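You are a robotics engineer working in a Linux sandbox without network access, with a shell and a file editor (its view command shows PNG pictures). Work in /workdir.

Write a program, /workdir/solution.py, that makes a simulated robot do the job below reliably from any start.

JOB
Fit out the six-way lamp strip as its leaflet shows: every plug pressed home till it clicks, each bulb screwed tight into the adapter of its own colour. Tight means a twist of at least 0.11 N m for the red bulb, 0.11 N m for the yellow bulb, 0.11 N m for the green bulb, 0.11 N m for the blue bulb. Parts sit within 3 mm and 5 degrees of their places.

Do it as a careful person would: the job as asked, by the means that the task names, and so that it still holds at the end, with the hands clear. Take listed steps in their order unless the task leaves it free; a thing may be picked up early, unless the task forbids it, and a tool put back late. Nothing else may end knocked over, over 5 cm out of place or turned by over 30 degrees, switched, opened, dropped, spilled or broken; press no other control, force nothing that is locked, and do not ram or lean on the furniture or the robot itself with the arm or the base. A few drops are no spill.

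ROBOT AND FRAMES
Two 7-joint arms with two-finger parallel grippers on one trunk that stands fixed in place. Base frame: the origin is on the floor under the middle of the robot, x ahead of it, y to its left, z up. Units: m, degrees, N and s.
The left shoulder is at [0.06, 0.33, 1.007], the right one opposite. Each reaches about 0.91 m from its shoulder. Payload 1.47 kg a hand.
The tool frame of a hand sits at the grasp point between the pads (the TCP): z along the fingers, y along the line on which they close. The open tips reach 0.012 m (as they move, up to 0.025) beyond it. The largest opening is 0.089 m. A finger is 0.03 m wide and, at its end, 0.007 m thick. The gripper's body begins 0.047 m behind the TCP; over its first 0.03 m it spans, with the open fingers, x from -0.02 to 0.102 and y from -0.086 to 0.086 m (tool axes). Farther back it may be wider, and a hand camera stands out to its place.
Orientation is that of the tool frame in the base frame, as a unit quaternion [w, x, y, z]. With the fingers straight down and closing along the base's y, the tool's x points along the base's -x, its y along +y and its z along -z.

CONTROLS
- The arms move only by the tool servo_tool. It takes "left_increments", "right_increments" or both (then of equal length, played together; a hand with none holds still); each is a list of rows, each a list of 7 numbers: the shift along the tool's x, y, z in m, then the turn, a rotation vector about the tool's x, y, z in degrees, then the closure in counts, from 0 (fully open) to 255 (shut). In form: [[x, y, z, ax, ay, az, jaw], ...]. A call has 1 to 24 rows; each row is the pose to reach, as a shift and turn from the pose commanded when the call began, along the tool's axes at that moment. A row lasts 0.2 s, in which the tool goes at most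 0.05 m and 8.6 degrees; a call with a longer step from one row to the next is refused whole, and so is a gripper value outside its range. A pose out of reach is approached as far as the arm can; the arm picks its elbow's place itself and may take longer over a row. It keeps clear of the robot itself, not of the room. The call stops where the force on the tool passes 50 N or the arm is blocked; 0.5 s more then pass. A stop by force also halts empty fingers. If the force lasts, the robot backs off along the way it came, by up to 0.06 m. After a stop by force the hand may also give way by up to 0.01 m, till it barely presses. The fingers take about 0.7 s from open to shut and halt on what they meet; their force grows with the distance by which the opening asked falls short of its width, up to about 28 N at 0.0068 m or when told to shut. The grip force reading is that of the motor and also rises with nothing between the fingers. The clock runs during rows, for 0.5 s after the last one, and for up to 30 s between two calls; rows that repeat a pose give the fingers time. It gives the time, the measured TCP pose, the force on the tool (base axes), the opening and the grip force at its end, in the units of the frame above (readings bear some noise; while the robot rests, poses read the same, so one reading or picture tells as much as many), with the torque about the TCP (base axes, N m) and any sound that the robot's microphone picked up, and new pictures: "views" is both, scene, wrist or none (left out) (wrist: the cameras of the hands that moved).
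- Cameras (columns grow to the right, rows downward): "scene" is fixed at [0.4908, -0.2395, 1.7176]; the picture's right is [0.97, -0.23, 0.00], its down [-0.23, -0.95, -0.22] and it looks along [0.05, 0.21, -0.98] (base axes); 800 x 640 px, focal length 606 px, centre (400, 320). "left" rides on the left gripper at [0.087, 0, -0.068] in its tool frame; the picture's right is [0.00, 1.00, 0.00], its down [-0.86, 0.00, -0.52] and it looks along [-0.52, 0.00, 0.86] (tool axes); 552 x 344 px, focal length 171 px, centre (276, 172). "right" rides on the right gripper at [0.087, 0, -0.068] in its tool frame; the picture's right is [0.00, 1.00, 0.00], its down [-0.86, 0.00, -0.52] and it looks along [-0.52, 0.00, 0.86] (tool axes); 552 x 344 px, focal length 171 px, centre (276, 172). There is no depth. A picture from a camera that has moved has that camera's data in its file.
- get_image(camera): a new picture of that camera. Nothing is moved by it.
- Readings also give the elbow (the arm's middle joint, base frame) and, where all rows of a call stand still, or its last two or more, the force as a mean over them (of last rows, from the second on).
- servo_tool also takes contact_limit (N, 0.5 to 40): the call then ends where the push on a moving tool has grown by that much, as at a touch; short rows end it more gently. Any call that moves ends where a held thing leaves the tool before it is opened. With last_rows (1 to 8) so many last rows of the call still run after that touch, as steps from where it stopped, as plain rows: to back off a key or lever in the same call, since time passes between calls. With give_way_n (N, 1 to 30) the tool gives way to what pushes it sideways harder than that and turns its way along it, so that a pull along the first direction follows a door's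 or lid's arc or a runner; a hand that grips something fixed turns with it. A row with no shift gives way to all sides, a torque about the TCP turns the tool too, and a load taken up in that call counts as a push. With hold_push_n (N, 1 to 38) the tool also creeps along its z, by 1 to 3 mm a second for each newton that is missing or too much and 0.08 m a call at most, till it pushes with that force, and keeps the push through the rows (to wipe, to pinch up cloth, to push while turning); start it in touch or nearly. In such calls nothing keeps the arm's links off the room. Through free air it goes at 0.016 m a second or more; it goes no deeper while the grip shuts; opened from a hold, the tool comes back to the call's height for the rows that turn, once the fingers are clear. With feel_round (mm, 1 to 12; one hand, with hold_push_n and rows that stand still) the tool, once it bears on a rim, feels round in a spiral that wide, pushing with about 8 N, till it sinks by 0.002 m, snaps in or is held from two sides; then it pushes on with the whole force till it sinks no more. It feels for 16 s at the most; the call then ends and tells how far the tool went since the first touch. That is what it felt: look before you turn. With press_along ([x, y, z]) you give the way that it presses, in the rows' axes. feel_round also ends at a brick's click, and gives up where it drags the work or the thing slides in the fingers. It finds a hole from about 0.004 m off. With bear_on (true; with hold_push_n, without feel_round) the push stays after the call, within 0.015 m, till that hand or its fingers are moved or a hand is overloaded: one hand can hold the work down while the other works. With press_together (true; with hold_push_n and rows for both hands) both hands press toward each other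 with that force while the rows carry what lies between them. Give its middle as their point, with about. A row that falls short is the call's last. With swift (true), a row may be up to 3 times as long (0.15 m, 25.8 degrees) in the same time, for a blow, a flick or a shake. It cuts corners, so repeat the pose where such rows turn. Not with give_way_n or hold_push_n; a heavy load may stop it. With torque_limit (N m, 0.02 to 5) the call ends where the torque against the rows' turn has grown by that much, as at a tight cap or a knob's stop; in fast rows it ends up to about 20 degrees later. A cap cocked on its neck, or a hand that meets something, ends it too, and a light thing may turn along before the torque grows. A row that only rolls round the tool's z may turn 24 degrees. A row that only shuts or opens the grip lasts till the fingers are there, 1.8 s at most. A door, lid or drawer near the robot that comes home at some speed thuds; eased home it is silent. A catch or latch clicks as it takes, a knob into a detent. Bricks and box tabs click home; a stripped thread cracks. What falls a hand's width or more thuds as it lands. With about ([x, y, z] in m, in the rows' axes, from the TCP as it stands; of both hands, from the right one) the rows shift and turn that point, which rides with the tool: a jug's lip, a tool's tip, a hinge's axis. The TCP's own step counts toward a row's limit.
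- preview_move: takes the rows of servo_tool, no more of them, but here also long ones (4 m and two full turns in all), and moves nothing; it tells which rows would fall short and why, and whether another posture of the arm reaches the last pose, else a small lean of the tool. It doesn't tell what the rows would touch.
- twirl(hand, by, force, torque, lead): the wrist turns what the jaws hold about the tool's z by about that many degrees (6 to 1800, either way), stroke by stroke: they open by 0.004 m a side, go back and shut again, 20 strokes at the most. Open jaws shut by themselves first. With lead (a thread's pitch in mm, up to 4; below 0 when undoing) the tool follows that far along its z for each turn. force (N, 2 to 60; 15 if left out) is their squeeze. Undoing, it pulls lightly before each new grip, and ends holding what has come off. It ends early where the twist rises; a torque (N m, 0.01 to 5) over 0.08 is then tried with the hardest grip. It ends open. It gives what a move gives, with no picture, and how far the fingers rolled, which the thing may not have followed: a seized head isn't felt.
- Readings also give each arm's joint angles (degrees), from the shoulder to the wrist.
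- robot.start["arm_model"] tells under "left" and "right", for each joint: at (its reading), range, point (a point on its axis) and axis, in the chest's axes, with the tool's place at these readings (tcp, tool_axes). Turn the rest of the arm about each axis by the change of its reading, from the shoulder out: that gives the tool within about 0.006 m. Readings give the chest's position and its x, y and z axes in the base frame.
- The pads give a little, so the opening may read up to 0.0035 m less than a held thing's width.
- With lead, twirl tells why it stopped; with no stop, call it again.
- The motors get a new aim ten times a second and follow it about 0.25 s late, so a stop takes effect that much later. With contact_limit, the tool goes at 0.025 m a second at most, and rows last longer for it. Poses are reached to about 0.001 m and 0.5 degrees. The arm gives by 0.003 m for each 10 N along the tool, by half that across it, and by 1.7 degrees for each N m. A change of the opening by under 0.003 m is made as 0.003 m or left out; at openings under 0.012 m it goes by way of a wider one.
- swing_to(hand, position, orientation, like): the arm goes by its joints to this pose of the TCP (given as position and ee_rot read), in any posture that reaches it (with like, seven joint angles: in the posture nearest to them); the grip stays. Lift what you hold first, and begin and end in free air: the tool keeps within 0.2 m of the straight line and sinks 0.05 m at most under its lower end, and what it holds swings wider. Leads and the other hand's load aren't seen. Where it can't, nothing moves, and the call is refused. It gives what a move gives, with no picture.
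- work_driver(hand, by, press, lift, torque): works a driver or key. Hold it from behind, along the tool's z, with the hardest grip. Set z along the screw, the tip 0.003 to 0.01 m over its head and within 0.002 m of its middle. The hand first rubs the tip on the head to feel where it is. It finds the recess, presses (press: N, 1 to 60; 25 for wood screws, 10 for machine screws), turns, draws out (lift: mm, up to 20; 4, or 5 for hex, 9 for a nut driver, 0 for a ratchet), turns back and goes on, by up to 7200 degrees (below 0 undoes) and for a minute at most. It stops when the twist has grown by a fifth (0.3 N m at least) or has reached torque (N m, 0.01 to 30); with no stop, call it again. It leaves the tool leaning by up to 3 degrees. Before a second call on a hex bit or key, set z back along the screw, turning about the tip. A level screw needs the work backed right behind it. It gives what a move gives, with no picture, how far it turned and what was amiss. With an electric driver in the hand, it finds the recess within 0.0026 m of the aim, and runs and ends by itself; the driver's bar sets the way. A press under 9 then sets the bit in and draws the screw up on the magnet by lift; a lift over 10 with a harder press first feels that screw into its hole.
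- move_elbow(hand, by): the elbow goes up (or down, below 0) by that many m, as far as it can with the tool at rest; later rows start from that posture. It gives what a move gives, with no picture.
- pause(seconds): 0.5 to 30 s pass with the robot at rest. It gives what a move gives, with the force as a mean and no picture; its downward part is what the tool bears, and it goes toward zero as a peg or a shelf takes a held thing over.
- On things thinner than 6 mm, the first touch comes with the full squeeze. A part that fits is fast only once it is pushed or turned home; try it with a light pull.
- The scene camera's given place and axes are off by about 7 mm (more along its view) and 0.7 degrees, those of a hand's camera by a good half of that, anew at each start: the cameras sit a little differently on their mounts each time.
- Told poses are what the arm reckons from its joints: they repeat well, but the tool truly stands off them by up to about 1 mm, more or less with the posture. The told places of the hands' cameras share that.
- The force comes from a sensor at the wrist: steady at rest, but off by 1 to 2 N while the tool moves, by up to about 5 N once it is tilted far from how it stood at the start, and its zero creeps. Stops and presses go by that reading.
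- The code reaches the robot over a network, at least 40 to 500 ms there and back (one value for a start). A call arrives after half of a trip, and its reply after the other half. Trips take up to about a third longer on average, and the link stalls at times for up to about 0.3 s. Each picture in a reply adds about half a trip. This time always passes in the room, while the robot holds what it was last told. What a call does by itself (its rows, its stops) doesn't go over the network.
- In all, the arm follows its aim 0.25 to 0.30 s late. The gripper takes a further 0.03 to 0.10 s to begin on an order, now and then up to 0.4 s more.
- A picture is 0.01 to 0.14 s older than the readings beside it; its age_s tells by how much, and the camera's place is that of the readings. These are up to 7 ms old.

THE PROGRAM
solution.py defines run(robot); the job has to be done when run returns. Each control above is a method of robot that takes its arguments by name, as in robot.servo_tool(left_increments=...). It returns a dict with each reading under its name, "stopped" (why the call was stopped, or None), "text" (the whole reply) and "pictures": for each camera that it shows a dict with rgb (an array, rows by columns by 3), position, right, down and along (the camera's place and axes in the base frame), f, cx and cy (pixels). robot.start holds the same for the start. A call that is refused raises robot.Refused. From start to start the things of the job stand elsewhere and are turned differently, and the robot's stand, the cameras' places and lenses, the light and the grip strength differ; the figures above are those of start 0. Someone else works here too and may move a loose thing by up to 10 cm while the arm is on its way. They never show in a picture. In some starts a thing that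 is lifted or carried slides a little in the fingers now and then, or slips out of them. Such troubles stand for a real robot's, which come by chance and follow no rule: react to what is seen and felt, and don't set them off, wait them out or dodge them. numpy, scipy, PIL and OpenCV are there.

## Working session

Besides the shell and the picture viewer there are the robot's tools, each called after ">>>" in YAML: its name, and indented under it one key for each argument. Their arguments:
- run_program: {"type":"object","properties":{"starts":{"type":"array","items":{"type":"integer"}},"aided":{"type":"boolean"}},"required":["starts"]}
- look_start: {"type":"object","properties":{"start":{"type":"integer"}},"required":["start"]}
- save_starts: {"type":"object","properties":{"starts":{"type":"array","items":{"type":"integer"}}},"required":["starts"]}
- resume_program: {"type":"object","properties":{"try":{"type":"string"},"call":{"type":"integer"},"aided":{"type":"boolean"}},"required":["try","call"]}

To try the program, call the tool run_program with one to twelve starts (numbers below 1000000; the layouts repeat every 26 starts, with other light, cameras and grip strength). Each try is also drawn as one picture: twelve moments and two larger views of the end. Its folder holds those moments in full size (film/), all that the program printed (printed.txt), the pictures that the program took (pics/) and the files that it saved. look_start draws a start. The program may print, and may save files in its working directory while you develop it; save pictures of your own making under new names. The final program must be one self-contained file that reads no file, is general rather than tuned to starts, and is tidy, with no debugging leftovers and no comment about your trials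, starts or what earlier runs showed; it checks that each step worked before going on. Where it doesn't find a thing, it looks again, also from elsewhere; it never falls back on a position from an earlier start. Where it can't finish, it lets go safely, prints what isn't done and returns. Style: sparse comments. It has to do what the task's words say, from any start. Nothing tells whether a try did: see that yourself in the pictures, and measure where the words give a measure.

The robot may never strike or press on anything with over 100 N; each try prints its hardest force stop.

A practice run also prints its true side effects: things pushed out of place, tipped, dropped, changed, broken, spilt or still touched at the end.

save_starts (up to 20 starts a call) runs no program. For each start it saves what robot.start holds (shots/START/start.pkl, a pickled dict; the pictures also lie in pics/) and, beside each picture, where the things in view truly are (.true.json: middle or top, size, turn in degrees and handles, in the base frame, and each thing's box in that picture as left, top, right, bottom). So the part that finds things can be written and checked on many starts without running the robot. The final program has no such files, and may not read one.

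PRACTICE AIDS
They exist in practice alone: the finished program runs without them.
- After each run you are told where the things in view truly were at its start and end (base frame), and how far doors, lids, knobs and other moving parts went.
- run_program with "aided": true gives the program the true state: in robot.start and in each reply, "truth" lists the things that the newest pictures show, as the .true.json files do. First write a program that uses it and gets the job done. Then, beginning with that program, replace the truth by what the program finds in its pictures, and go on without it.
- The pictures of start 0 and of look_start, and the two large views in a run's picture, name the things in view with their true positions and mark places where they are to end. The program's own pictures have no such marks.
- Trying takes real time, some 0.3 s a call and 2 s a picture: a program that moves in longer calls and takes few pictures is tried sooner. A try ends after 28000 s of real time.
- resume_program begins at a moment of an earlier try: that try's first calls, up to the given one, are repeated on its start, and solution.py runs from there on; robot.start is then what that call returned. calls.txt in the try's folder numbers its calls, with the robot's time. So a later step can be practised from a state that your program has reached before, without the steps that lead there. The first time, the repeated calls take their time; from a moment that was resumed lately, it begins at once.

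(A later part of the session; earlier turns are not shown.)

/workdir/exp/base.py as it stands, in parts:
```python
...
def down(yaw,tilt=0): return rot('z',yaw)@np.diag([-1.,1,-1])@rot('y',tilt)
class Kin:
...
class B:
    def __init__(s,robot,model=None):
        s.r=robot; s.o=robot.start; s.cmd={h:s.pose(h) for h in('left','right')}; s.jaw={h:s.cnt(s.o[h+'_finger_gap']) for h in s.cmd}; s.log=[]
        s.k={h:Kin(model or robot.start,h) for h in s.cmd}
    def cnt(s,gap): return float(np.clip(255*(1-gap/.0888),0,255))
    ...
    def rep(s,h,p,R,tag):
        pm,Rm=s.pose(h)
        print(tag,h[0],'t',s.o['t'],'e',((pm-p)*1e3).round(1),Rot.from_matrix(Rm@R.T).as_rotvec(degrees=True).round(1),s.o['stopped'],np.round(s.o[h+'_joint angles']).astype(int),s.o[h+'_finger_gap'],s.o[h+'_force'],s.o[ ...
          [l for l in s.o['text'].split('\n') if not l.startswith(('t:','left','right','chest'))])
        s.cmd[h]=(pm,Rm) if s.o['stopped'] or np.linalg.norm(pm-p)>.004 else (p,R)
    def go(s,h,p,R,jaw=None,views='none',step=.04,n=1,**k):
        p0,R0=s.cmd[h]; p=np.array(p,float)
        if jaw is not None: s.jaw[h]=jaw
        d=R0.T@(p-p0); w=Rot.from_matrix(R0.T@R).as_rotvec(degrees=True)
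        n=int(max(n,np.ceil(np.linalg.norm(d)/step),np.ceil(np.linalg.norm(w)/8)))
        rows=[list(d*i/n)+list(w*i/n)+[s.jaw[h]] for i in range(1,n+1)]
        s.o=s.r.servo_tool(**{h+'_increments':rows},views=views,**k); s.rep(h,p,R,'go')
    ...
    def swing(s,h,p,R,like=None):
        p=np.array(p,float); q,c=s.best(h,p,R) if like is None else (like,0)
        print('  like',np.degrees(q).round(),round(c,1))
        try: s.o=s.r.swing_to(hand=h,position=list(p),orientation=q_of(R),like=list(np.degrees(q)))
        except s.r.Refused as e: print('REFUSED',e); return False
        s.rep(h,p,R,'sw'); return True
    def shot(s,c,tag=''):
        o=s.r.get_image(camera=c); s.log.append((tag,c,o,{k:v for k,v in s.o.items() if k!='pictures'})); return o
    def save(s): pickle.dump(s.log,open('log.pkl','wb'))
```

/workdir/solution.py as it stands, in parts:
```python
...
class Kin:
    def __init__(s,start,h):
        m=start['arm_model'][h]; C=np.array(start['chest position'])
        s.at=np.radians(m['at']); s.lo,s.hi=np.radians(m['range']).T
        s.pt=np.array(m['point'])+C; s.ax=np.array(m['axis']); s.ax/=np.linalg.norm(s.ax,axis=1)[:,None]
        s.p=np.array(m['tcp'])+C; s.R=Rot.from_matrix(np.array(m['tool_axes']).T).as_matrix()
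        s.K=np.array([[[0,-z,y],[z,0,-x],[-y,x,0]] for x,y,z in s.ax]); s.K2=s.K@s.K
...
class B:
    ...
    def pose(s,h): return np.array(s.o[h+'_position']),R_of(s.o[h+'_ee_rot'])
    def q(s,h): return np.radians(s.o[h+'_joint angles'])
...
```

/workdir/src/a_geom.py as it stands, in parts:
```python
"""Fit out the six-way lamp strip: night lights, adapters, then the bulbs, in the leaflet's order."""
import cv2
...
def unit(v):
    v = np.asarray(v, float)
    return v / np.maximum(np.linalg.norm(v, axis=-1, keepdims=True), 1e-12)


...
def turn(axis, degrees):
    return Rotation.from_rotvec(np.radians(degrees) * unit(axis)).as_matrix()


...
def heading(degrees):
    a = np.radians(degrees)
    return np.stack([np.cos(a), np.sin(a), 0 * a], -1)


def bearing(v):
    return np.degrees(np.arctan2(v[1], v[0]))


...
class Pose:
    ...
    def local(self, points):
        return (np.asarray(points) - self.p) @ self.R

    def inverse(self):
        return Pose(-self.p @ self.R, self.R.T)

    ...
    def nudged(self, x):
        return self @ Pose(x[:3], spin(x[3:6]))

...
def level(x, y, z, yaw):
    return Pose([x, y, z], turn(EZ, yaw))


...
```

```bash
cd /workdir; cat > src/b_solids.py <<'E'
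# ---------------------------------------------------------------- solids

class Box:
    def __init__(self, frame, low, high):
        low, high = np.minimum(low, high), np.maximum(low, high)
        self.pose, self.half = frame @ Pose((low + high) / 2), (high - low) / 2
        self.centre, self.size = self.pose.p, np.linalg.norm(self.half)

    def distance(self, points):
        d = np.abs(self.pose.local(points)) - self.half
        return np.linalg.norm(np.maximum(d, 0), axis=-1) + np.minimum(d.max(-1), 0)

    def skin(self, step):
        ticks = [np.linspace(-1, 1, int(np.ceil(2 * h / step)) + 1) for h in self.half]
        grid = np.stack(np.meshgrid(*ticks), -1).reshape(-1, 3)
        return self.pose.at(grid[np.abs(grid).max(1) == 1] * self.half)


def arc(h, half_height, radius, first, last, steps, paint):
    return [(h + half_height * np.sin(a), radius * np.cos(a), paint)
            for a in np.radians(np.linspace(first, last, steps))]


class Shape:
    """A turned body. Its profile lists (height, radius, paint of the face that follows), in mm."""

    def __init__(self, profile, grip, radius, pins):
        self.corners = np.array([c[:2] for c in profile]) * MM
        self.paints = [c[2] for c in profile[:-1]]
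        self.grip, self.radius, self.pins = grip * MM, radius * MM, pins
        self.top = self.corners[:, 0].max()
        self.foot = -PIN_LENGTH if pins else 0.0
        rings = []
        for i, (a, b) in enumerate(zip(self.corners, self.corners[1:])):
            dh, dr = unit(b - a)
            for t in np.linspace(0, 1, 1 + int(np.ceil(np.linalg.norm(b - a) / (3 * MM)))):
                rings.append([*(a + t * (b - a)), -dr, dh, i])
        h, r, nh, nr, face = np.array(rings).T
        self.face = face.astype(int)
        self.ring_paint = np.array(self.paints)[self.face]
        self.out = heading(np.arange(48) * 7.5)
        self.points = r[:, None, None] * self.out + h[:, None, None] * EZ
        self.normals = nr[:, None, None] * self.out + nh[:, None, None] * EZ
        self.table = self._distance_table()

    def _distance_table(self):
        h, r = np.mgrid[-60:140:0.5, 0:80:0.5] * MM
        spot = np.stack([h, r], -1)
        pieces = list(zip(self.corners, self.corners[1:]))
        table, crossings = np.full(h.shape, np.inf), np.zeros(h.shape, int)
        for a, b in pieces:
            t = np.clip((spot - a) @ (b - a) / ((b - a) @ (b - a)), 0, 1)
            table = np.minimum(table, np.linalg.norm(spot - a - t[..., None] * (b - a), axis=-1))
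            if a[0] != b[0]:
                wall = a[1] + (h - a[0]) * (b[1] - a[1]) / (b[0] - a[0])
                crossings += ((a[0] > h) != (b[0] > h)) & (wall > r)
        return np.where(crossings % 2, -table, table)

    def distance(self, points):
        h, r = points[..., 2] / MM, np.hypot(points[..., 0], points[..., 1]) / MM
        i, j = np.clip(h, -60, 139), np.minimum(r, 79)
        return self.table[np.rint(2 * i + 120).astype(int), np.rint(2 * j).astype(int)] + np.hypot(h - i, r - j) * MM

    def outline(self, eye):
        """Edges seen from eye (own frame): points, normals of their planes of sight, paints within."""
        P, N, paint = self.points, self.normals, np.repeat(self.ring_paint[:, None], 48, 1)
        facing = dot(N, unit(eye - P))
        found = []
        for shift in ((0, -1), (-1, 0)):
            P2, N2, facing2, paint2 = (np.roll(a, shift, (0, 1)) for a in (P, N, facing, paint))
            rim = (facing * facing2 < 0) & (np.hypot(P[..., 0], P[..., 1]) > 3 * MM)
            if shift[0]:
                joint = (np.diff(self.face, append=self.face[-1]) > 0)[:, None]
                rim &= joint
                seam = joint & (paint != paint2) & (facing > 0.1) & (facing2 > 0.1)
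                seam &= (paint == "colour") | (paint2 == "colour")
                tangent = np.broadcast_to(np.cross(EZ, self.out), P.shape)[seam]
                away = np.where(paint[seam] == "colour", 1, -1)[:, None]
                found.append((P[seam], away * unit(np.cross(eye - P[seam], tangent)),
                              np.full(seam.sum(), "colour")))
            t = (facing[rim] / (facing[rim] - facing2[rim]))[:, None]
            found.append((P[rim] + t * (P2[rim] - P[rim]), unit(N[rim] + t * (N2[rim] - N[rim])),
                          np.where(facing[rim] > 0, paint[rim], paint2[rim])))
        points, normals, paints = (np.concatenate(a) for a in zip(*found))
        keep = np.unique(np.rint(points / (2.5 * MM)), axis=0, return_index=True)[1]
        return points[keep], normals[keep], paints[keep]


SHAPES = {
    "night light": Shape([(0, 0, "pale"), (0, 18, "pale"), (20, 18, "pale"), (20, 23.5, "pale")]
                         + arc(40, 14, 23.5, 0, 90, 8, "colour"), grip=30, radius=23.5, pins=True),
    "adapter": Shape([(0, 0, "dark"), (0, 18, "dark"), (20, 18, "colour"), (20, 20.5, "colour"),
                      (62, 20.5, "colour"), (62, 14.5, "bore"), (40, 14.5, "bore"), (40, 0, "bore")],
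                     grip=41, radius=20.5, pins=True),
    "bulb": Shape([(0, 0, "pale"), (0, 11, "pale"), (2, 13, "pale"), (19, 13, "colour"), (34, 14.5, "colour")]
                  + arc(53.5, 22.5, 22.5, -42, 90, 13, "colour"), grip=53.5, radius=22.5, pins=False),
}


class Part:
    """A part of the kit. Its pose has z from foot to top and, for a plug, x from pin to pin."""

    def __init__(self, kind, colour, pose=None):
        self.kind, self.colour, self.shape, self.pose = kind, colour, SHAPES[kind], pose
        self.name = kind if kind == "night light" else f"{colour} {kind}"
        self.size = 0.06
        self.score = 0.0

    def moved(self, pose):
        return Part(self.kind, self.colour, pose)

    @property
    def centre(self):
        return self.pose.at(self.shape.grip * EZ)

    @property
    def upright(self):
        return self.pose.z[2] > 0.9

    def distance(self, points):
        return self.shape.distance(self.pose.local(points))


def tip_reach(gap):
    return 0.012 - 0.042 + np.sqrt(0.055 ** 2 - (0.0355 - (0.0888 - gap) / 2) ** 2)


def gripper_boxes(tool, gap):
    g, tip = gap / 2 / MM, tip_reach(gap) / MM
    spans = [((-26, -54, -90), (26, 54, -45)), ((-36, -52, -155), (36, 52, -90)),
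             ((-59, -26, -121), (-33, 26, -81)), ((-38, -57, -186), (38, 38, -155)),
             ((36, -6, -130), (72, 6, -92)), ((70, -15, -100), (105, 15, -48))]
    fingers = [((-15.5, g, tip - 45), (15.5, g + 8, tip)), ((-9, g + 8, tip - 45), (9, g + 15.5, tip - 12)),
               ((-11, g, tip - 58), (11, g + 21, tip - 38)), ((-11, g - 8, tip - 68), (11, g + 35, tip - 52)),
               ((-7, 40, -80), (7, 60 + 0.6 * g, tip - 64))]
    spans += [(np.multiply(a, [1, s, 1]), np.multiply(b, [1, s, 1])) for s in (-1, 1) for a, b in fingers]
    return [Box(tool, np.multiply(a, MM), np.multiply(b, MM)) for a, b in spans]


class Bench:
    """The fixed things, placed by the rack and the strip."""

    def __init__(self, rack, strip):
        self.rack, self.strip = rack, strip

    @property
    def table(self):
        return self.rack.p[2] - RACK_HEIGHT

    def fixtures(self):
        rack, strip = RACK_HALF, STRIP_HALF
        return [Box(self.rack, np.r_[-rack, -RACK_HEIGHT], np.r_[rack, 0]),
                Box(self.strip, np.r_[-strip, -STRIP_HEIGHT], np.r_[strip, 0])]

    def edges(self):
        """Rims of holes and sockets: points, tangents, the way from dark to bright, and on which fixture."""
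        rims = []
        pins = [s + k * PIN_SPREAD * heading(SOCKET_TURN) - SOCKET_DEPTH * EZ for s in SOCKETS for k in (-1, 1)]
        for frame, which, centres, radius, count in ((self.rack, 0, HOLES, HOLE_RADIUS, 20),
                                                     (self.strip, 1, SOCKETS, SOCKET_RADIUS, 24),
                                                     (self.strip, 1, pins, PIN_HOLE_RADIUS, 6)):
            out = heading(np.arange(count) * 360 / count)
            rims += [(frame.at(c + radius * out), out @ frame.R.T, np.full(count, which)) for c in centres]
        out = np.array([EX, -EX] + 3 * [EY] + 3 * [-EY])
        spots = out * np.r_[SLOT_HALF, 0] + np.outer([0, 0, -8, 0, 8, -8, 0, 8], EX) * MM
        rims += [(self.rack.at(c + spots), out @ self.rack.R.T, np.zeros(8, int)) for c in SLOTS]
        points, out, which = (np.concatenate(a) for a in zip(*rims))
        return points, np.cross(EZ, out), out, which
E
cat > src/c_vision.py <<'E'
# ---------------------------------------------------------------- vision

# Per colour: the mix of r, g, b that tells it, and the share of brightness from which it counts.
COLOURS = {"red": ((1, -0.8, -0.2), 0.34, 0.50), "yellow": ((0.5, 0.5, -1), 0.36, 0.48),
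           "green": ((-0.6, 1, -0.4), 0.14, 0.27), "blue": ((-0.4, -0.6, 1), 0.24, 0.36),
           "lilac": ((1.5, -3, 1.5), 0.04, 0.09)}
DARK = np.full(3, -1 / 3)


def ramp(x, low, high):
    return np.clip((x - low) / (high - low), 0, 1)


class View:
    def __init__(self, picture, camera, mount=np.zeros(6), screens=()):
        axes = np.c_[picture["right"], picture["down"], picture["along"]]
        self.told = Pose(picture["position"], Rotation.from_matrix(axes).as_matrix())
        self.pose = self.told.nudged(mount)
        self.camera, self.screens = camera, list(screens)
        self.f, self.middle = picture["f"], np.array([picture["cx"], picture["cy"]]) - 0.5
        rgb = cv2.GaussianBlur(np.asarray(picture["rgb"], np.float32), (0, 0), 0.6)
        high, low = rgb.max(2), rgb.min(2)
        grey = rgb[(high > 70) & (high < 235) & (high - low < 0.25 * high)]
        self.rgb = rgb * (150 / np.median(grey, 0) if len(grey) > 500 else 1)
        self.masks = {}

    def project(self, points):
        c = self.pose.local(points)
        return self.middle + self.f * c[..., :2] / np.maximum(c[..., 2:], 1e-3)

    def cast(self, pixels, height):
        rays = np.insert((np.asarray(pixels) - self.middle) / self.f, 2, 1, -1) @ self.pose.R.T
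        return self.pose.p + rays * (height - self.pose.p[2]) / np.minimum(rays[..., 2:], -1e-3)

    def sample(self, image, pixels):
        flat = pixels.reshape(-1, 2).T[::-1]
        planes = image.reshape(*image.shape[:2], -1)
        values = [map_coordinates(planes[..., k], flat, order=1) for k in range(planes.shape[2])]
        return np.stack(values, -1).reshape(pixels.shape[:-1] + image.shape[2:])

    def mask(self, name):
        if name not in self.masks:
            r, g, b = cv2.GaussianBlur(self.rgb, (0, 0), 0.6).transpose(2, 0, 1)
            high, low = np.maximum(np.maximum(r, g), b), np.minimum(np.minimum(r, g), b)
            plain = 1 - ramp((high - low) / (high + 25), 0.14, 0.26)
            if name == "wood":
                m = ramp(np.minimum(r - g, g - b) / (high + 10), 0.05, 0.10) * (1 - self.mask("yellow"))
            elif name == "dark":
                m = plain * (1 - ramp(high, 75, 115))
            elif name == "pale":
                m = plain * ramp(high, 130, 200)
            else:
                lead = {"red": r - np.maximum(g, b), "yellow": np.minimum(r, g) - b, "green": g - np.maximum(r, b),
                        "blue": b - np.maximum(r, g), "lilac": np.minimum(r, b) - g}[name]
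                m = ramp(lead / (high + 10), *COLOURS[name][1:]) * ramp(high, 40, 65)
            self.masks[name] = m.astype(np.float32)
        return self.masks[name]

    def sees(self, points, solids=(), margin=3):
        pixels = self.project(points)
        seen = (pixels > margin).all(-1) & (pixels < 2 * self.middle - margin).all(-1)
        rays = unit(self.pose.p - points)
        for solid, slack in [(s, -0.7 * MM) for s in solids] + [(s, 1.5 * MM) for s in self.screens]:
            reach = dot(solid.centre - points, rays)
            miss = np.linalg.norm(points + np.maximum(reach, 0)[:, None] * rays - solid.centre, axis=1)
            near = np.flatnonzero(seen & (miss < solid.size))
            if len(near):
                limit = np.linalg.norm(self.pose.p - points[near], axis=1) - 0.035
                step = np.maximum(reach[near] - solid.size, 2 * MM)
                for _ in range(24):
                    d = solid.distance(points[near] + np.minimum(step, limit)[:, None] * rays[near])
                    seen[near[d < slack]] = False
                    step += np.maximum(d - slack, 1.5 * MM)
        return seen

    def edges(self, points, normals, cues, reach):
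        """Look across each expected edge. Gives pixels per metre of shift, the offset found, and whether found."""
        flat = (normals @ self.pose.R)[:, :2]
        length = np.linalg.norm(flat, axis=1, keepdims=True)
        gain = normals * self.f / (self.pose.local(points)[:, 2:] * length)
        steps = np.arange(-np.ceil(reach) - 1, np.ceil(reach) + 1.1, 0.5)
        colours = self.sample(self.rgb, self.project(points)[:, None] + steps[:, None] * (flat / length)[:, None])
        fall, steps = colours[:, :-3] - colours[:, 3:], steps[:-3] + 0.75
        strength = np.where(cues.any(1)[:, None], dot(fall, cues[:, None]), np.abs(fall).mean(2))
        a, b, c = strength[:, :-2], strength[:, 1:-1], strength[:, 2:]
        peaks = np.where((b >= a) & (b > c), b, 0)
        k = (peaks / (1 + (steps[1:-1] / reach) ** 2)).argmax(1)
        a, b, c, peak = (s[np.arange(len(k)), k] for s in (a, b, c, peaks))
        offset = steps[k + 1] + 0.25 * (a - c) / np.minimum(a - 2 * b + c, -1e-6)
        return gain, offset, peak > 9

    def plan(self, name, frame, half, step):
        """A mask as it would look from straight above, on the plane of a level frame."""
        x, y = np.meshgrid(*(np.arange(-h, h + step / 2, step) for h in half))
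        pixels = self.project(frame.at(np.stack([x, y, 0 * x], -1))).astype(np.float32)
        return cv2.remap(self.mask(name), pixels, None, cv2.INTER_LINEAR)


def twist_rows(points, gain, frame):
    """How offsets change as the points shift and turn with a frame, in its own axes."""
    return np.c_[gain @ frame.R, np.cross(points - frame.p, gain) @ frame.R]


def robust_solve(rows, offsets, prior_rows, prior_offsets, scale, noise=1.0):
    x = np.zeros(rows.shape[1])
    for k in range(6):
        weight = 1 / (1 + ((offsets - rows @ x) / (scale * max(1, 3 - k))) ** 2) / noise ** 2
        x = np.linalg.solve(rows.T @ (rows * weight[:, None]) + prior_rows.T @ prior_rows,
                            rows.T @ (weight * offsets) + prior_rows.T @ prior_offsets)
    return x


def bench_edges(view, bench, parts, reach):
    points, tangents, out, which = bench.edges()
    rays = view.pose.p - points
    normals = unit(np.cross(tangents, rays))
    normals *= np.sign(dot(normals, out))[:, None]
    depth = np.maximum(bench.strip.p[2] - points[:, 2], 0) * which
    at_rim = bench.strip.local(points + rays * (depth / rays[:, 2])[:, None])
    in_well = np.linalg.norm(at_rim[:, None] - SOCKETS, axis=2).min(1) < SOCKET_RADIUS - 1.5 * MM
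    seen = view.sees(points, parts, reach + 3) & (in_well | (depth < MM)) & (unit(rays)[:, 2] > 0.45)
    points, which = points[seen], which[seen]
    gain, offset, found = view.edges(points, normals[seen], np.tile(DARK, (len(points), 1)), reach)
    return points[found], gain[found], offset[found], which[found]


def find_bench(view):
    """The rack as a wooden oblong and the strip as a row of wells beside it, or None."""
    step, best = 0.004, (0, None)
    blobs = cv2.morphologyEx((view.mask("wood") > 0.5).astype(np.uint8), cv2.MORPH_OPEN, np.ones((7, 7)))
    outlines = sorted(cv2.findContours(blobs, cv2.RETR_EXTERNAL, cv2.CHAIN_APPROX_SIMPLE)[0], key=cv2.contourArea)
    for outline in outlines[-2:]:
        rough = view.pose.p[2] - 1.0
        (x, y), (w, h), yaw = cv2.minAreaRect(view.cast(outline[:, 0], rough)[:, :2].astype(np.float32))
        spot, yaw = np.array([x, y, rough]), yaw + 90 * (h > w)
        for scale in 2 * RACK_HALF[0] / max(w, h) * np.arange(0.9, 1.25, 0.02):
            for by in np.arange(-8, 8.1, 1):
                frame = level(*(view.pose.p + scale * (spot - view.pose.p)), yaw + by)
                wood = view.plan("wood", frame, RACK_HALF + 0.1, step) - 0.5
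                stencil = np.pad(np.ones(np.rint(2 * RACK_HALF[::-1] / step).astype(int)), 4, constant_values=-1)
                _, score, _, at = cv2.minMaxLoc(cv2.matchTemplate(wood, stencil.astype(np.float32), cv2.TM_CCORR))
                if score > best[0]:
                    shift = (np.array(at) + (np.array(stencil.shape[::-1]) - 1) / 2) * step - RACK_HALF - 0.1
                    best = (score, frame @ Pose(np.r_[shift, 0]))
    if best[1] is None:
        return None
    rack, best = best[1], (0, None)
    ring = heading(np.arange(12) * 30)
    inner, outer = (np.concatenate([s + r * ring for s in SOCKETS]) for r in (0.015, 0.0235))
    shifts = np.array([[x, y, STRIP_HEIGHT - RACK_HEIGHT] for x in np.arange(-0.08, 0.08, 0.003)
                       for y in np.arange(0.12, 0.26, 0.003)])
    light = view.rgb.mean(2)
    for flip in (0, 180):
        frame = rack @ level(0, 0, 0, flip)
        for by in np.arange(-6, 6.1, 1.5):
            dim, bright = (view.sample(light, view.project(frame.at(shifts[:, None] + p @ turn(EZ, by).T)))
                           for p in (inner, outer))
            score = np.clip(bright - dim, -40, 40).mean(1)
            if score.max() > best[0]:
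                best = (score.max(), Bench(frame, frame @ level(*shifts[score.argmax()], by)))
    if best[0] < 22:
        return None
    return fit_bench([view], best[1], {view.camera: np.zeros(6)}, reaches=(5, 4, 3, 2, 2), held=True)[0]


def fit_bench(views, bench, mounts, parts=(), reaches=(9, 7, 5, 3, 2, 1.5, 1.5), held=False):
    """Fit rack, strip and the cameras' mounting errors to the rims in all views."""
    cameras = sorted({v.camera for v in views})
    spread = [1, 1, 1, 1] * 2
    for camera in cameras:
        spread += [1e-5] * 6 if held else [0.008] * 3 + [0.012] * 3 if camera == "scene" else [0.003] * 3 + [0.006] * 3
    spread = np.array(spread + ([1e-5] * 6 if held else [0.0005] * 3 + [0.0012] * 3) * len(views))
    state = np.zeros(len(spread))
    state[8:8 + 6 * len(cameras)] = np.concatenate([mounts[c] for c in cameras])
    frames = [bench.rack, bench.strip]
    for reach in reaches:
        rows, offsets = [], []
        for i, view in enumerate(views):
            mount, own = 8 + 6 * cameras.index(view.camera), 8 + 6 * (len(cameras) + i)
            view.pose = view.told.nudged(state[mount:mount + 6] + state[own:own + 6])
            points, gain, offset, which = bench_edges(view, Bench(*frames), parts, reach)
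            block = np.zeros((len(points), len(state)))
            for k, frame in enumerate(frames):
                block[:, 4 * k:4 * k + 4] = twist_rows(points, gain, frame)[:, [0, 1, 2, 5]] * (which == k)[:, None]
            block[:, mount:mount + 6] = block[:, own:own + 6] = -twist_rows(points, gain, view.pose)
            rows.append(block)
            offsets.append(offset)
        same_table = np.zeros(len(state))
        same_table[[2, 6]] = -1, 1
        misfit = STRIP_HEIGHT - RACK_HEIGHT - (frames[1].p[2] - frames[0].p[2])
        offsets = np.concatenate(offsets)
        x = robust_solve(np.vstack(rows), offsets, np.vstack([np.diag(1 / spread), same_table / 3e-4]),
                         np.r_[-state / spread, misfit / 3e-4], max(0.4, reach / 4))
        frames = [f @ level(*x[4 * k:4 * k + 3], np.degrees(x[4 * k + 3])) for k, f in enumerate(frames)]
        state[8:] += x[8:]
    fitted = {c: state[8 + 6 * k:14 + 6 * k] for k, c in enumerate(cameras)}
    return Bench(*frames), {**mounts, **fitted}, int((np.abs(offsets) < 0.7).sum()), state
E
cat > build.py <<'E'
import glob,sys
parts=sorted(glob.glob('/workdir/src/[a-y]_*.py'))
txt='\n\n'.join(open(p).read().rstrip()+'\n' for p in parts)
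open('/workdir/lib.py','w').write(txt)
extra=''.join('\n\n'+open(p).read() for p in sys.argv[1:])
open('/workdir/solution.py','w').write(txt+extra)
E
python3 build.py; cat > exp/t1.py <<'E'
import sys,pickle,time; sys.path.insert(0,'/workdir')
from lib import *
np.set_printoptions(precision=2,suppress=True,linewidth=200)
def R_of(q): return Rotation.from_quat([q[1],q[2],q[3],q[0]]).as_matrix()
def show(b): 
    rel=b.rack.inverse()@b.strip; return f'rack {b.rack.p*1e3} {bearing(b.rack.R[:,0]):.2f} strip {rel.p*1e3} {bearing(rel.R[:,0]):.2f}'
def mkview(l,mount=np.zeros(6)):
    c=l[1]; o=l[3]
    scr=[] if c=='scene' else gripper_boxes(Pose(o[c+'_position'],R_of(o[c+'_ee_rot'])),o[c+'_finger_gap'])
    return View(l[2]['pictures'][c],c,mount,scr)
if __name__=='__main__':
  for s in range(32):
    d=pickle.load(open(f'shots/{s}/start.pkl','rb')); t=time.time()
    v=View(d['pictures']['scene'],'scene'); b=find_bench(v)
    print(s,b and show(b),b and (abs(bench_edges(v,b,[],1.5)[2])<.7).sum(),round(time.time()-t,1))
  L=pickle.load(open('runs/005_start0/log.pkl','rb')); L0=pickle.load(open('runs/004_start0/log.pkl','rb'))
  sv=mkview(L0[0]); b=find_bench(sv); print(show(b))
  for LL in (L,L0,L+L0):
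    V=[mkview(l) for l in LL if l[1]=='right']
    t=time.time(); b2,m,n,st=fit_bench(V+[sv],b,{'scene':np.zeros(6),'right':np.zeros(6)},reaches=(14,10,7,5,3,2,1.5,1.5)); print(show(b2),n,time.time()-t,b2.rack.at(SLOTS[4])); print((st[8:].reshape(-1,6)*1e3)[:2 if len(V)>10 else 20])
  pickle.dump((b2,m),open('tmp/b0.pkl','wb'))
E
python3 exp/t1.py
```

```text
0 rack [463.96  -0.59 768.22] -45.35 strip [  0.   179.02  24.57] -0.11 320 1.4
1 rack [ 389.13 -330.84  763.81] -90.65 strip [  0.33 179.36  24.6 ] -0.02 310 1.3
2 rack [493.27   5.69 763.98] -45.45 strip [  0.31 179.88  24.56] 0.04 291 1.2
3 rack [ 521.94 -139.07  763.63] -45.50 strip [  0.65 178.24  24.57] -0.23 293 1.3
4 rack [504.99  61.9  773.15] -45.25 strip [ -0.3  179.63  24.55] -0.35 285 1.3
5 rack [ 551.21 -140.74  755.64] -45.59 strip [  0.18 179.41  24.58] 0.01 298 1.3
6 rack [462.21 -58.18 760.15] -44.47 strip [ -0.16 179.89  24.58] -0.12 283 1.3
7 rack [499.73 -35.1  763.37] -44.56 strip [ -0.06 179.13  24.58] 0.03 292 1.3
8 rack [463.33   7.39 755.96] -44.21 strip [  0.4  179.13  24.57] -0.11 302 1.2
9 rack [437.4   39.27 760.04] -90.02 strip [ -0.33 179.42  24.58] -0.23 315 1.3
10 rack [ 512.   -122.01  749.53] -44.71 strip [  0.1  178.71  24.58] 0.24 304 1.3
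11 rack [501.16 -37.47 775.41] -44.35 strip [  0.64 179.47  24.58] 0.04 301 1.3
12 rack [496.72 -29.59 769.23] -45.18 strip [  0.46 179.09  24.55] -0.07 307 1.3
13 rack [462.52  13.42 739.81] -44.86 strip [ -0.13 179.19  24.57] -0.11 304 1.3
14 None None 1.2
15 rack [490.62 -46.65 769.91] -89.90 strip [  0.1  179.48  24.59] 0.12 313 1.3
16 None None 1.3
17 rack [521.79 -28.34 763.39] -45.44 strip [ -0.94 179.48  24.57] -0.01 305 1.2
18 rack [502.95  31.35 774.25] -45.46 strip [  0.03 179.14  24.62] -0.00 312 1.3
19 rack [471.9   11.56 758.52] -44.63 strip [  0.22 179.56  24.54] -0.05 268 1.2
20 rack [ 534.58 -136.67  759.77] -45.11 strip [  0.09 178.93  24.58] -0.12 320 1.2
21 rack [509.78 -31.33 773.6 ] -44.94 strip [ -0.79 179.33  24.57] -0.04 276 1.3
22 rack [539.09  18.83 768.38] -89.66 strip [ -0.09 179.49  24.57] -0.10 271 1.2
23 rack [ 329.62 -290.94  756.27] -90.15 strip [  0.04 179.21  24.56] 0.08 297 1.3
24 rack [469.33   4.19 781.46] -44.84 strip [  0.82 179.21  24.55] 0.06 277 1.3
25 None None 1.4
26 rack [461.84   4.94 758.65] -45.52 strip [  0.14 179.15  24.58] -0.11 318 1.3
27 rack [ 387.98 -317.64  743.21] -89.79 strip [ -0.19 179.6   24.58] -0.12 296 1.3
28 rack [474.49   9.06 786.29] -44.37 strip [  0.39 179.31  24.56] -0.10 298 1.2
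29 rack [ 527.48 -132.96  766.03] -45.53 strip [  0.21 179.28  24.55] -0.12 295 1.3
30 rack [492.01  44.82 754.94] -44.82 strip [  0.02 179.    24.58] -0.23 295 1.3
31 rack [ 542.87 -139.5   754.69] -45.12 strip [  0.22 179.14  24.59] 0.02 304 1.4
rack [463.96  -0.6  768.18] -45.35 strip [  0.01 179.02  24.57] -0.11
rack [470.27   2.09 753.75] -45.09 strip [ -0.12 179.42  25.03] 0.01 2185 0.5121042728424072 [0.5  0.03 0.75]
[[-1.32  0.78  0.04  2.72 -1.26 -0.09]
 [ 0.15 -4.78 12.03 -3.53  5.57 -5.35]
 [ 0.14 -0.17 -0.19 -0.02  0.48 -0.42]
 [ 0.39  0.16  0.3   0.24 -0.71 -0.2 ]
 [-0.33 -0.08 -0.51  0.23  0.14 -0.48]
 [-0.3   0.09  0.23 -0.19 -0.37 -0.3 ]
 [ 0.05  0.04 -0.77  0.24  0.12 -0.17]
 [-0.56 -0.05  0.14  0.32  0.33 -0.23]
 [ 0.22  0.3   0.06 -0.34  0.55 -0.01]
 [ 0.04  0.05  0.35 -0.25 -0.62  1.46]
 [ 0.17  0.01  0.07 -0.1  -0.22  0.55]
 [ 0.14 -0.32  0.32 -0.01  0.24 -0.2 ]
 [ 0.   -0.02  0.05 -0.04  0.06 -0.05]]
rack [470.3    0.41 753.67] -45.13 strip [ -0.46 179.24  24.11] 0.09 2390 0.7025721073150635 [0.5  0.03 0.75]
[[-1.07  1.38 -1.26  5.12 -2.23  0.75]
 [ 1.16 -4.35 13.2  -4.78  4.75 -5.47]]
rack [470.31   0.95 757.15] -45.05 strip [ -0.31 179.27  24.49] 0.10 4176 1.3105816841125488 [0.5  0.03 0.76]
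[[-1.12  2.6  -3.67  2.97 -0.64 -0.64]
 [ 0.67 -5.18  9.53 -4.22  5.23 -6.68]]
```

```bash
cd /workdir; cat > exp/e3.py <<'E'
def run(robot):
    b=B(robot); h='right'
    b.swing('left',[.14,.62,1.1],down(75))
    A=np.array([.4995,.031,0]); S=np.array([.5755,.152,0]); Z=np.array([0,0,1.])
    b.swing(h,A+.87*Z,down(-45)); b.grip(h,.06); b.shot(h,'hover')
    b.go(h,A+.807*Z,down(-45),contact_limit=8); b.go(h,*b.cmd[h],jaw=255); b.shot(h,'held')
    b.go(h,A+.88*Z,down(-45)); b.shot(h,'held')
    b.swing(h,S+.85*Z,down(0)); b.shot(h,'held')
    b.go(h,S+.838*Z,down(0)); b.shot(h,'held')
    for dx,dy,a in [(0,0,40),(0,0,0),(0,0,7),(0,0,14),(1.5,0,0),(-1.5,0,0),(0,1.5,0),(0,-1.5,0),(3,0,0),(0,3,0)]:
        p=S+[dx*1e-3,dy*1e-3,0]; print('---',dx,dy,a)
        b.go(h,p+.837*Z,down(a))
        b.go(h,p+.815*Z,down(a),step=.001,contact_limit=3); print('   z',b.o[h+'_position'])
        pm,Rm=b.pose(h); b.go(h,[pm[0],pm[1],.837],Rm)
    b.save()
E
cat exp/base.py exp/e3.py > solution.py
```

```text
(no output)
```

>>> run_program:
  starts: [0]

```text
start 0: the program ran to its end; ended at 74 s after 43 calls; force stops 0; side effects: ls adapter1 is still touched; picture: runs/006_start0/film.png
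truly, at the start (base frame, m): dome night light middle [0.647, -0.169, 0.753], turned 40.0 degrees; dome night light middle [0.364, 0.224, 0.753], turned -158.0 degrees; red bulb adapter middle [0.521, 0.11, 0.75], turned 142.0 degrees; yellow bulb adapter middle [0.499, 0.032, 0.777], turned -45.0 degrees; green bulb adapter middle [0.682, -0.123, 0.75], turned -34.0 degrees; blue bulb adapter middle [0.555, -0.209, 0.75], turned -49.0 degrees; red bulb middle [0.484, -0.158, 0.749], turned -105.0 degrees; yellow bulb middle [0.478, 0.146, 0.753], turned -142.0 degrees; green bulb middle [0.355, -0.014, 0.749], turned -14.0 degrees; blue bulb middle [0.597, 0.022, 0.749], turned 145.0 degrees; lamp strip leaflet middle [0.71, 0.263, 0.863], turned -45.0 degrees; stand post middle [0.714, -0.219, 0.8], turned -45.0 degrees; stopper rod middle [0.755, -0.178, 0.806], turned -45.0 degrees
truly, at the end (base frame, m): dome night light middle [0.647, -0.169, 0.753], turned 40.0 degrees; dome night light middle [0.364, 0.224, 0.753], turned -158.0 degrees; red bulb adapter middle [0.521, 0.11, 0.75], turned 142.0 degrees; yellow bulb adapter middle [0.576, 0.156, 0.806], turned -1.0 degrees; green bulb adapter middle [0.682, -0.123, 0.75], turned -34.0 degrees; blue bulb adapter middle [0.555, -0.209, 0.75], turned -49.0 degrees; red bulb middle [0.484, -0.158, 0.749], turned -105.0 degrees; yellow bulb middle [0.478, 0.146, 0.753], turned -142.0 degrees; green bulb middle [0.355, -0.014, 0.749], turned -14.0 degrees; blue bulb middle [0.597, 0.022, 0.749], turned 145.0 degrees; lamp strip leaflet middle [0.71, 0.263, 0.863], turned -45.0 degrees; bean hopper middle [0.806, -0.127, 0.778], turned -45.0 degrees; stopper rod middle [0.755, -0.178, 0.806], turned -45.0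 degrees; stand post middle [0.714, -0.219, 0.8], turned -45.0 degrees
along as the tool got"]
   z [0.5756, 0.1531, 0.8287]
go r t 59.1 e [-0.3 -0.1 -0.8] [-0.1  0.   0. ] None [  42   60    3   46   -3   74 -136] 0.0408 [-0.3, -0.3, -0.7] [0.05, -0.06, 0.0] []
--- 0 -1.5 0
go r t 60.3 e [-0.9  0.4 -0.6] [-0.3  0.  -0.2] None [  42   60    3   48   -3   73 -136] 0.0408 [-0.1, -0.1, -0.5] [0.03, -0.03, 0.0] []
go r t 63.0 e [-0.3  0.7 17.6] [ 0.   0.3 -0.2] stopped in row 9 (right hand): the force on the tool changed by as much as was asked; the commanded pose now lies on the row's line, as far along as the tool got [  41   60    4   47   -3   73 -136] 0.0408 [-0.4, 0.3, -0.1] [0.01, -0.07, 0.0] ["stopped in row 9 (right hand): the force on the tool changed by as much as was asked; the commanded pose now lies on the row's line, as far along as the tool got"]
   z [0.5752, 0.1512, 0.8326]
go r t 64.3 e [-0.2 -0.5 -0.6] [0. 0. 0.] None [  41   60    4   47   -3   73 -136] 0.0408 [-0.4, -0.1, 0.0] [0.02, -0.07, -0.01] []
--- 3 0 0
go r t 65.6 e [-0.1 -0.4 -0.5] [-0.1 -0.2  0.3] None [  42   61    4   46   -3   74 -136] 0.0408 [-0.3, -0.6, -0.2] [0.09, -0.05, -0.01] []
go r t 68.0 e [-0.3 -0.3 17.9] [-0.1 -0.1  0.3] stopped in row 7 (right hand): the force on the tool changed by as much as was asked; the commanded pose now lies on the row's line, as far along as the tool got [  42   61    4   46   -3   73 -136] 0.0408 [-0.1, 0.3, 0.2] [0.0, -0.06, 0.0] ["stopped in row 7 (right hand): the force on the tool changed by as much as was asked; the commanded pose now lies on the row's line, as far along as the tool got"]
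   z [0.5782, 0.1517, 0.8329]
go r t 69.2 e [ 0.2 -0.1  0.2] [0. 0. 0.] None [  41   61    4   46   -3   74 -136] 0.0408 [-0.1, -0.3, -0.7] [0.03, -0.01, 0.01] []
--- 0 3 0
go r t 70.3 e [ 0.3 -0.6  0.3] [-0.1 -0.2 -0.2] None [  42   61    4   46   -3   74 -135] 0.0408 [-0.2, -0.5, 0.0] [0.04, -0.03, 0.0] []
go r t 73.0 e [ 0.5 -1.  16.9] [-0.1 -0.1 -0.2] stopped in row 9 (right hand): the force on the tool changed by as much as was asked; the commanded pose now lies on the row's line, as far along as the tool got [  42   61    4   46   -4   73 -135] 0.0408 [-0.1, -0.4, -0.3] [-0.03, -0.01, 0.0] ["stopped in row 9 (right hand): the force on the tool changed by as much as was asked; the commanded pose now lies on the row's line, as far along as the tool got"]
   z [0.576, 0.154, 0.8319]
go r t 74.2 e [ 0.1  0.9 -0.3] [ 0.5 -0.1  0. ] None [  42   60    4   46   -3   73 -135] 0.0408 [0.0, -0.2, -0.7] [0.01, 0.0, 0.0] []
```

```bash
cd /workdir; d=$(ls -d runs/* | tail -1); echo $d; cut -c1-250 $d/printed.txt | grep -v like | sed 's/None//'
```

```text
runs/006_start0
sw l t 2.3 e [-0.5 -0.1 -0.2] [ 0.1  0.1 -0.1]  [ -13  -49  -37  124  -27   98 -148] 0.0888 [-0.4, -0.2, 0.1] [0.02, -0.06, 0.0] []
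sw r t 4.5 e [ 0.6  0.4 -0.6] [-0.3  0.1  0.2]  [ 40  25   0 100   0  55 -96] 0.0888 [0.5, -0.3, 0.0] [0.05, 0.05, -0.01] []
go r t 5.9 e [ 0.4  0.1 -0.1] [-0.1  0.   0.2]  [ 40  24   0 101   0  55 -96] 0.0599 [0.2, 0.0, -0.1] [0.0, 0.03, 0.0] []
go r t 10.0 e [-0.2 -0.2 -0.1] [-0.1  0.   0.2]  [ 39  30   0 104   0  46 -96] 0.0599 [-0.1, -0.1, 0.2] [0.01, -0.03, 0.0] []
go r t 12.1 e [-0.2 -0.3  0. ] [-0.1  0.   0.2]  [ 39  30   0 104   0  46 -96] 0.0408 [-0.2, -0.1, 0.1] [0.02, -0.03, 0.0] []
go r t 14.3 e [-0.1  0.   0.5] [-0.1  0.   0.3]  [ 38  24   1 100  -1  56 -96] 0.0408 [0.5, 0.0, 0.0] [0.01, 0.07, -0.01] []
sw r t 17.1 e [-0.3 -0.4 -0.2] [ 0.1  0.  -0.2]  [  43   59    0   46    0   75 -137] 0.0408 [0.0, -0.3, -0.5] [0.03, -0.01, 0.0] []
go r t 19.1 e [ 0.5 -0.2  0.2] [ 0.   0.  -0.2]  [  43   60    0   47    0   73 -137] 0.0408 [0.2, -0.1, 0.0] [0.01, 0.02, 0.0] []
--- 0 0 40
go r t 21.7 e [ 0.8 -0.2 -0.2] [0.1 0.  0.1]  [  40   60    7   47   -6   73 -175] 0.0408 [0.1, -0.3, -0.8] [0.05, 0.0, -0.01] []
go r t 24.3 e [ 0.5 -0.1 18.2] [ 0.1  0.  -0. ] stopped in row 8 (right hand): the force on the tool changed by as much as was asked; the commanded pose now lies on the row's line, as far along as the tool got [  40   60    7   47   -6   73 -175] 0.0
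   z [0.576, 0.1519, 0.8332]
go r t 25.5 e [-0.1  0.1  0. ] [0. 0. 0.]  [  40   60    7   47   -6   73 -175] 0.0408 [0.1, -0.1, -0.5] [0.01, 0.01, 0.0] []
--- 0 0 0
go r t 27.5 e [-0.6  0.4 -0.2] [-0.1  0.   0. ]  [  42   60    2   47   -2   73 -136] 0.0408 [-0.1, -0.1, -0.3] [0.03, -0.01, -0.01] []
go r t 31.0 e [-0.3  0.5 12.4] [0.  0.  0.2] stopped in row 13 (right hand): the force on the tool changed by as much as was asked; the commanded pose now lies on the row's line, as far along as the tool got [  42   60    2   48   -2   72 -136] 0.040
   z [0.5752, 0.1525, 0.8274]
go r t 32.1 e [-0.5 -1.   0.5] [-0.1  0.1 -0.1]  [  42   60    2   48   -2   73 -136] 0.0408 [0.0, -0.2, -0.5] [0.04, 0.0, -0.01] []
--- 0 0 7
go r t 33.3 e [0.2 0.1 0.9] [ 0.   0.  -0.3]  [  42   60    3   47   -3   73 -142] 0.0408 [0.0, -0.1, -0.3] [0.01, -0.01, 0.0] []
go r t 36.3 e [ 0.1  0.6 16.9] [ 0.2 -0.1 -0.3] stopped in row 10 (right hand): the force on the tool changed by as much as was asked; the commanded pose now lies on the row's line, as far along as the tool got [  42   60    3   48   -3   72 -142] 0.
   z [0.5756, 0.1526, 0.8319]
go r t 37.4 e [-0.4 -1.1 -1. ] [-0.6  0.2 -0. ]  [  42   60    3   47   -3   74 -142] 0.0408 [0.0, 0.0, -0.5] [0.0, -0.02, -0.01] []
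--- 0 0 14
go r t 38.6 e [-0.2 -0.7 -0.7] [-0.2  0.1  0. ]  [  41   60    5   47   -4   73 -149] 0.0408 [-0.1, -0.2, -0.6] [0.03, -0.02, -0.01] []
go r t 41.0 e [ 0.1 -0.8 17.9] [-0.2  0.1 -0.1] stopped in row 8 (right hand): the force on the tool changed by as much as was asked; the commanded pose now lies on the row's line, as far along as the tool got [  41   60    5   47   -4   73 -149] 0.0
   z [0.5756, 0.1512, 0.8329]
go r t 42.2 e [-0.2 -0.1 -0.2] [0. 0. 0.]  [  41   60    5   47   -4   73 -149] 0.0408 [-0.1, -0.1, -0.5] [0.01, -0.03, -0.01] []
--- 1.5 0 0
go r t 43.6 e [-0.8  0.  -0.1] [-0.2  0.   0.2]  [  42   60    3   46   -3   74 -136] 0.0408 [-0.4, -0.5, -0.4] [0.08, -0.07, -0.01] []
go r t 46.3 e [-0.7 -0.2 17. ] [-0.2  0.   0.2] stopped in row 8 (right hand): the force on the tool changed by as much as was asked; the commanded pose now lies on the row's line, as far along as the tool got [  42   60    3   47   -3   73 -136] 0.0
   z [0.5763, 0.1518, 0.832]
go r t 47.4 e [ 0.1  0.4 -0.3] [0. 0. 0.]  [  42   60    3   46   -3   74 -136] 0.0408 [-0.2, 0.4, -0.7] [-0.06, -0.04, 0.0] []
--- -1.5 0 0
go r t 48.6 e [ 0.7  0.2 -0.5] [ 0.3 -0.1  0.3]  [  42   59    3   49   -3   72 -136] 0.0408 [-0.3, 0.1, -0.6] [-0.02, -0.05, 0.0] []
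go r t 52.3 e [ 0.6  0.4 12.8] [ 0.3 -0.2  0.3] stopped in row 13 (right hand): the force on the tool changed by as much as was asked; the commanded pose now lies on the row's line, as far along as the tool got [  42   59    3   49   -3   71 -136] 0.
   z [0.5746, 0.1524, 0.8278]
go r t 53.4 e [-0.2  0.1  0.1] [-0.1  0.1  0. ]  [  42   59    3   49   -3   72 -136] 0.0408 [-0.4, -0.2, -0.6] [0.04, -0.07, -0.01] []
--- 0 1.5 0
go r t 54.6 e [-1.   0.   0.6] [-0.2  0.  -0.2]  [  42   60    3   46   -3   74 -136] 0.0408 [-0.5, -0.1, -1.1] [0.01, -0.08, 0.0] []
go r t 58.0 e [ 0.1 -0.4 13.7] [-0.2  0.  -0.2] stopped in row 12 (right hand): the force on the tool changed by as much as was asked; the commanded pose now lies on the row's line, as far along as the tool got [  42   61    3   47   -3   73 -136] 0.
   z [0.5756, 0.1531, 0.8287]
go r t 59.1 e [-0.3 -0.1 -0.8] [-0.1  0.   0. ]  [  42   60    3   46   -3   74 -136] 0.0408 [-0.3, -0.3, -0.7] [0.05, -0.06, 0.0] []
--- 0 -1.5 0
go r t 60.3 e [-0.9  0.4 -0.6] [-0.3  0.  -0.2]  [  42   60    3   48   -3   73 -136] 0.0408 [-0.1, -0.1, -0.5] [0.03, -0.03, 0.0] []
go r t 63.0 e [-0.3  0.7 17.6] [ 0.   0.3 -0.2] stopped in row 9 (right hand): the force on the tool changed by as much as was asked; the commanded pose now lies on the row's line, as far along as the tool got [  41   60    4   47   -3   73 -136] 0.0
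   z [0.5752, 0.1512, 0.8326]
go r t 64.3 e [-0.2 -0.5 -0.6] [0. 0. 0.]  [  41   60    4   47   -3   73 -136] 0.0408 [-0.4, -0.1, 0.0] [0.02, -0.07, -0.01] []
--- 3 0 0
go r t 65.6 e [-0.1 -0.4 -0.5] [-0.1 -0.2  0.3]  [  42   61    4   46   -3   74 -136] 0.0408 [-0.3, -0.6, -0.2] [0.09, -0.05, -0.01] []
go r t 68.0 e [-0.3 -0.3 17.9] [-0.1 -0.1  0.3] stopped in row 7 (right hand): the force on the tool changed by as much as was asked; the commanded pose now lies on the row's line, as far along as the tool got [  42   61    4   46   -3   73 -136] 0.0
   z [0.5782, 0.1517, 0.8329]
go r t 69.2 e [ 0.2 -0.1  0.2] [0. 0. 0.]  [  41   61    4   46   -3   74 -136] 0.0408 [-0.1, -0.3, -0.7] [0.03, -0.01, 0.01] []
--- 0 3 0
go r t 70.3 e [ 0.3 -0.6  0.3] [-0.1 -0.2 -0.2]  [  42   61    4   46   -3   74 -135] 0.0408 [-0.2, -0.5, 0.0] [0.04, -0.03, 0.0] []
go r t 73.0 e [ 0.5 -1.  16.9] [-0.1 -0.1 -0.2] stopped in row 9 (right hand): the force on the tool changed by as much as was asked; the commanded pose now lies on the row's line, as far along as the tool got [  42   61    4   46   -4   73 -135] 0.0
   z [0.576, 0.154, 0.8319]
go r t 74.2 e [ 0.1  0.9 -0.3] [ 0.5 -0.1  0. ]  [  42   60    4   46   -3   73 -135] 0.0408 [0.0, -0.2, -0.7] [0.01, 0.0, 0.0] []
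```

```bash
cd /workdir; sed -n 9,16p runs/006_start0/calls.txt; python3 - <<'E'
import re
s=open('exp/base.py').read()
a=s.index("        print(tag,h[0]"); b=s.index("        s.cmd[h]=(pm,Rm) if")
s=s[:a]+"""        ex=[l[:150] for l in s.o['text'].split('\\n') if not l.startswith(('t:','left','right','chest'))]
        if s.v or tag=='raw': print(tag,'t',s.o['t'],(pm*1e3).round(1),'yaw',round(np.degrees(np.arctan2(-Rm[1,0],-Rm[0,0])),1),s.o[h+'_finger_gap'],s.o[h+'_force'],s.o[h+'_wrist_torque'],ex or '')
"""+s[b:]
s=s.replace("s.k={h:Kin(model or robot.start,h) for h in s.cmd}","s.v=0; s.k={h:Kin(robot.start if 'arm_model' in robot.start else model,h) for h in s.cmd} if model or 'arm_model' in robot.start else None")
s=s.replace("        print('  like',np.degrees(q).round(),round(c,1))\n","")
s+="""    def raw(s,h,rows,**k):
        s.o=s.r.servo_tool(**{h+'_increments':[list(r)+[s.jaw[h]] for r in rows]},views='none',**k); s.rep(h,np.zeros(3),np.eye(3),'raw')
"""
open('exp/base.py','w').write(s)
E
cat > exp/e4.py <<'E'
def run(robot):
    import os,time; print('arm_model' in robot.start,os.getcwd(),os.path.exists('/workdir/shots'))
    b=B(robot); h='right'; b.jaw[h]=255
    S=np.array([.5750,.1526,0]); Z=np.array([0,0,1.])
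    def trial(name,dx,dy,a,rows,**k):
        p=S+[dx*1e-3,dy*1e-3,0]; print('---',name,dx,dy,a,end=' '); t=time.time()
        b.go(h,p+.8335*Z,down(a)); print((b.pose(h)[0]*1e3).round(1),b.o['t'])
        b.raw(h,rows,**k)
        pm,Rm=b.pose(h); b.go(h,[pm[0],pm[1],.837],Rm)
    still=[[0]*6]*10
    trial('give',1.5,0,7,still,hold_push_n=7,give_way_n=1)
    trial('feel',2.5,0,0,still[:2],hold_push_n=7,feel_round=4)
    trial('feel',0,2,7,still[:2],hold_push_n=7,feel_round=4)
    trial('feel',1,1,14,still[:2],hold_push_n=7,feel_round=4)
    sweep=[[0,0,0,0,0,2.*i] for i in range(24)]
    trial('sweep',0,0,25,sweep,hold_push_n=5,torque_limit=.06)
    trial('sweep',1.5,0,25,sweep,hold_push_n=5,torque_limit=.06)
    trial('sweep',0,1.5,25,sweep,hold_push_n=5,torque_limit=.06)
    trial('sweepgive',0,1.5,25,sweep,hold_push_n=5,torque_limit=.06,give_way_n=2)
    b.go(h,S+.8335*Z,down(0)); print('push'); 
    for f in (10,16,22,28): b.raw(h,still[:6],hold_push_n=f)
E
cat exp/base.py exp/e4.py > solution.py
```

```text
9 14.7 s get_image
10 17.1 s swing_to
11 17.6 s get_image
12 19.1 s servo_tool
13 19.5 s get_image
14 21.7 s servo_tool
15 24.3 s servo_tool
16 25.5 s servo_tool
```

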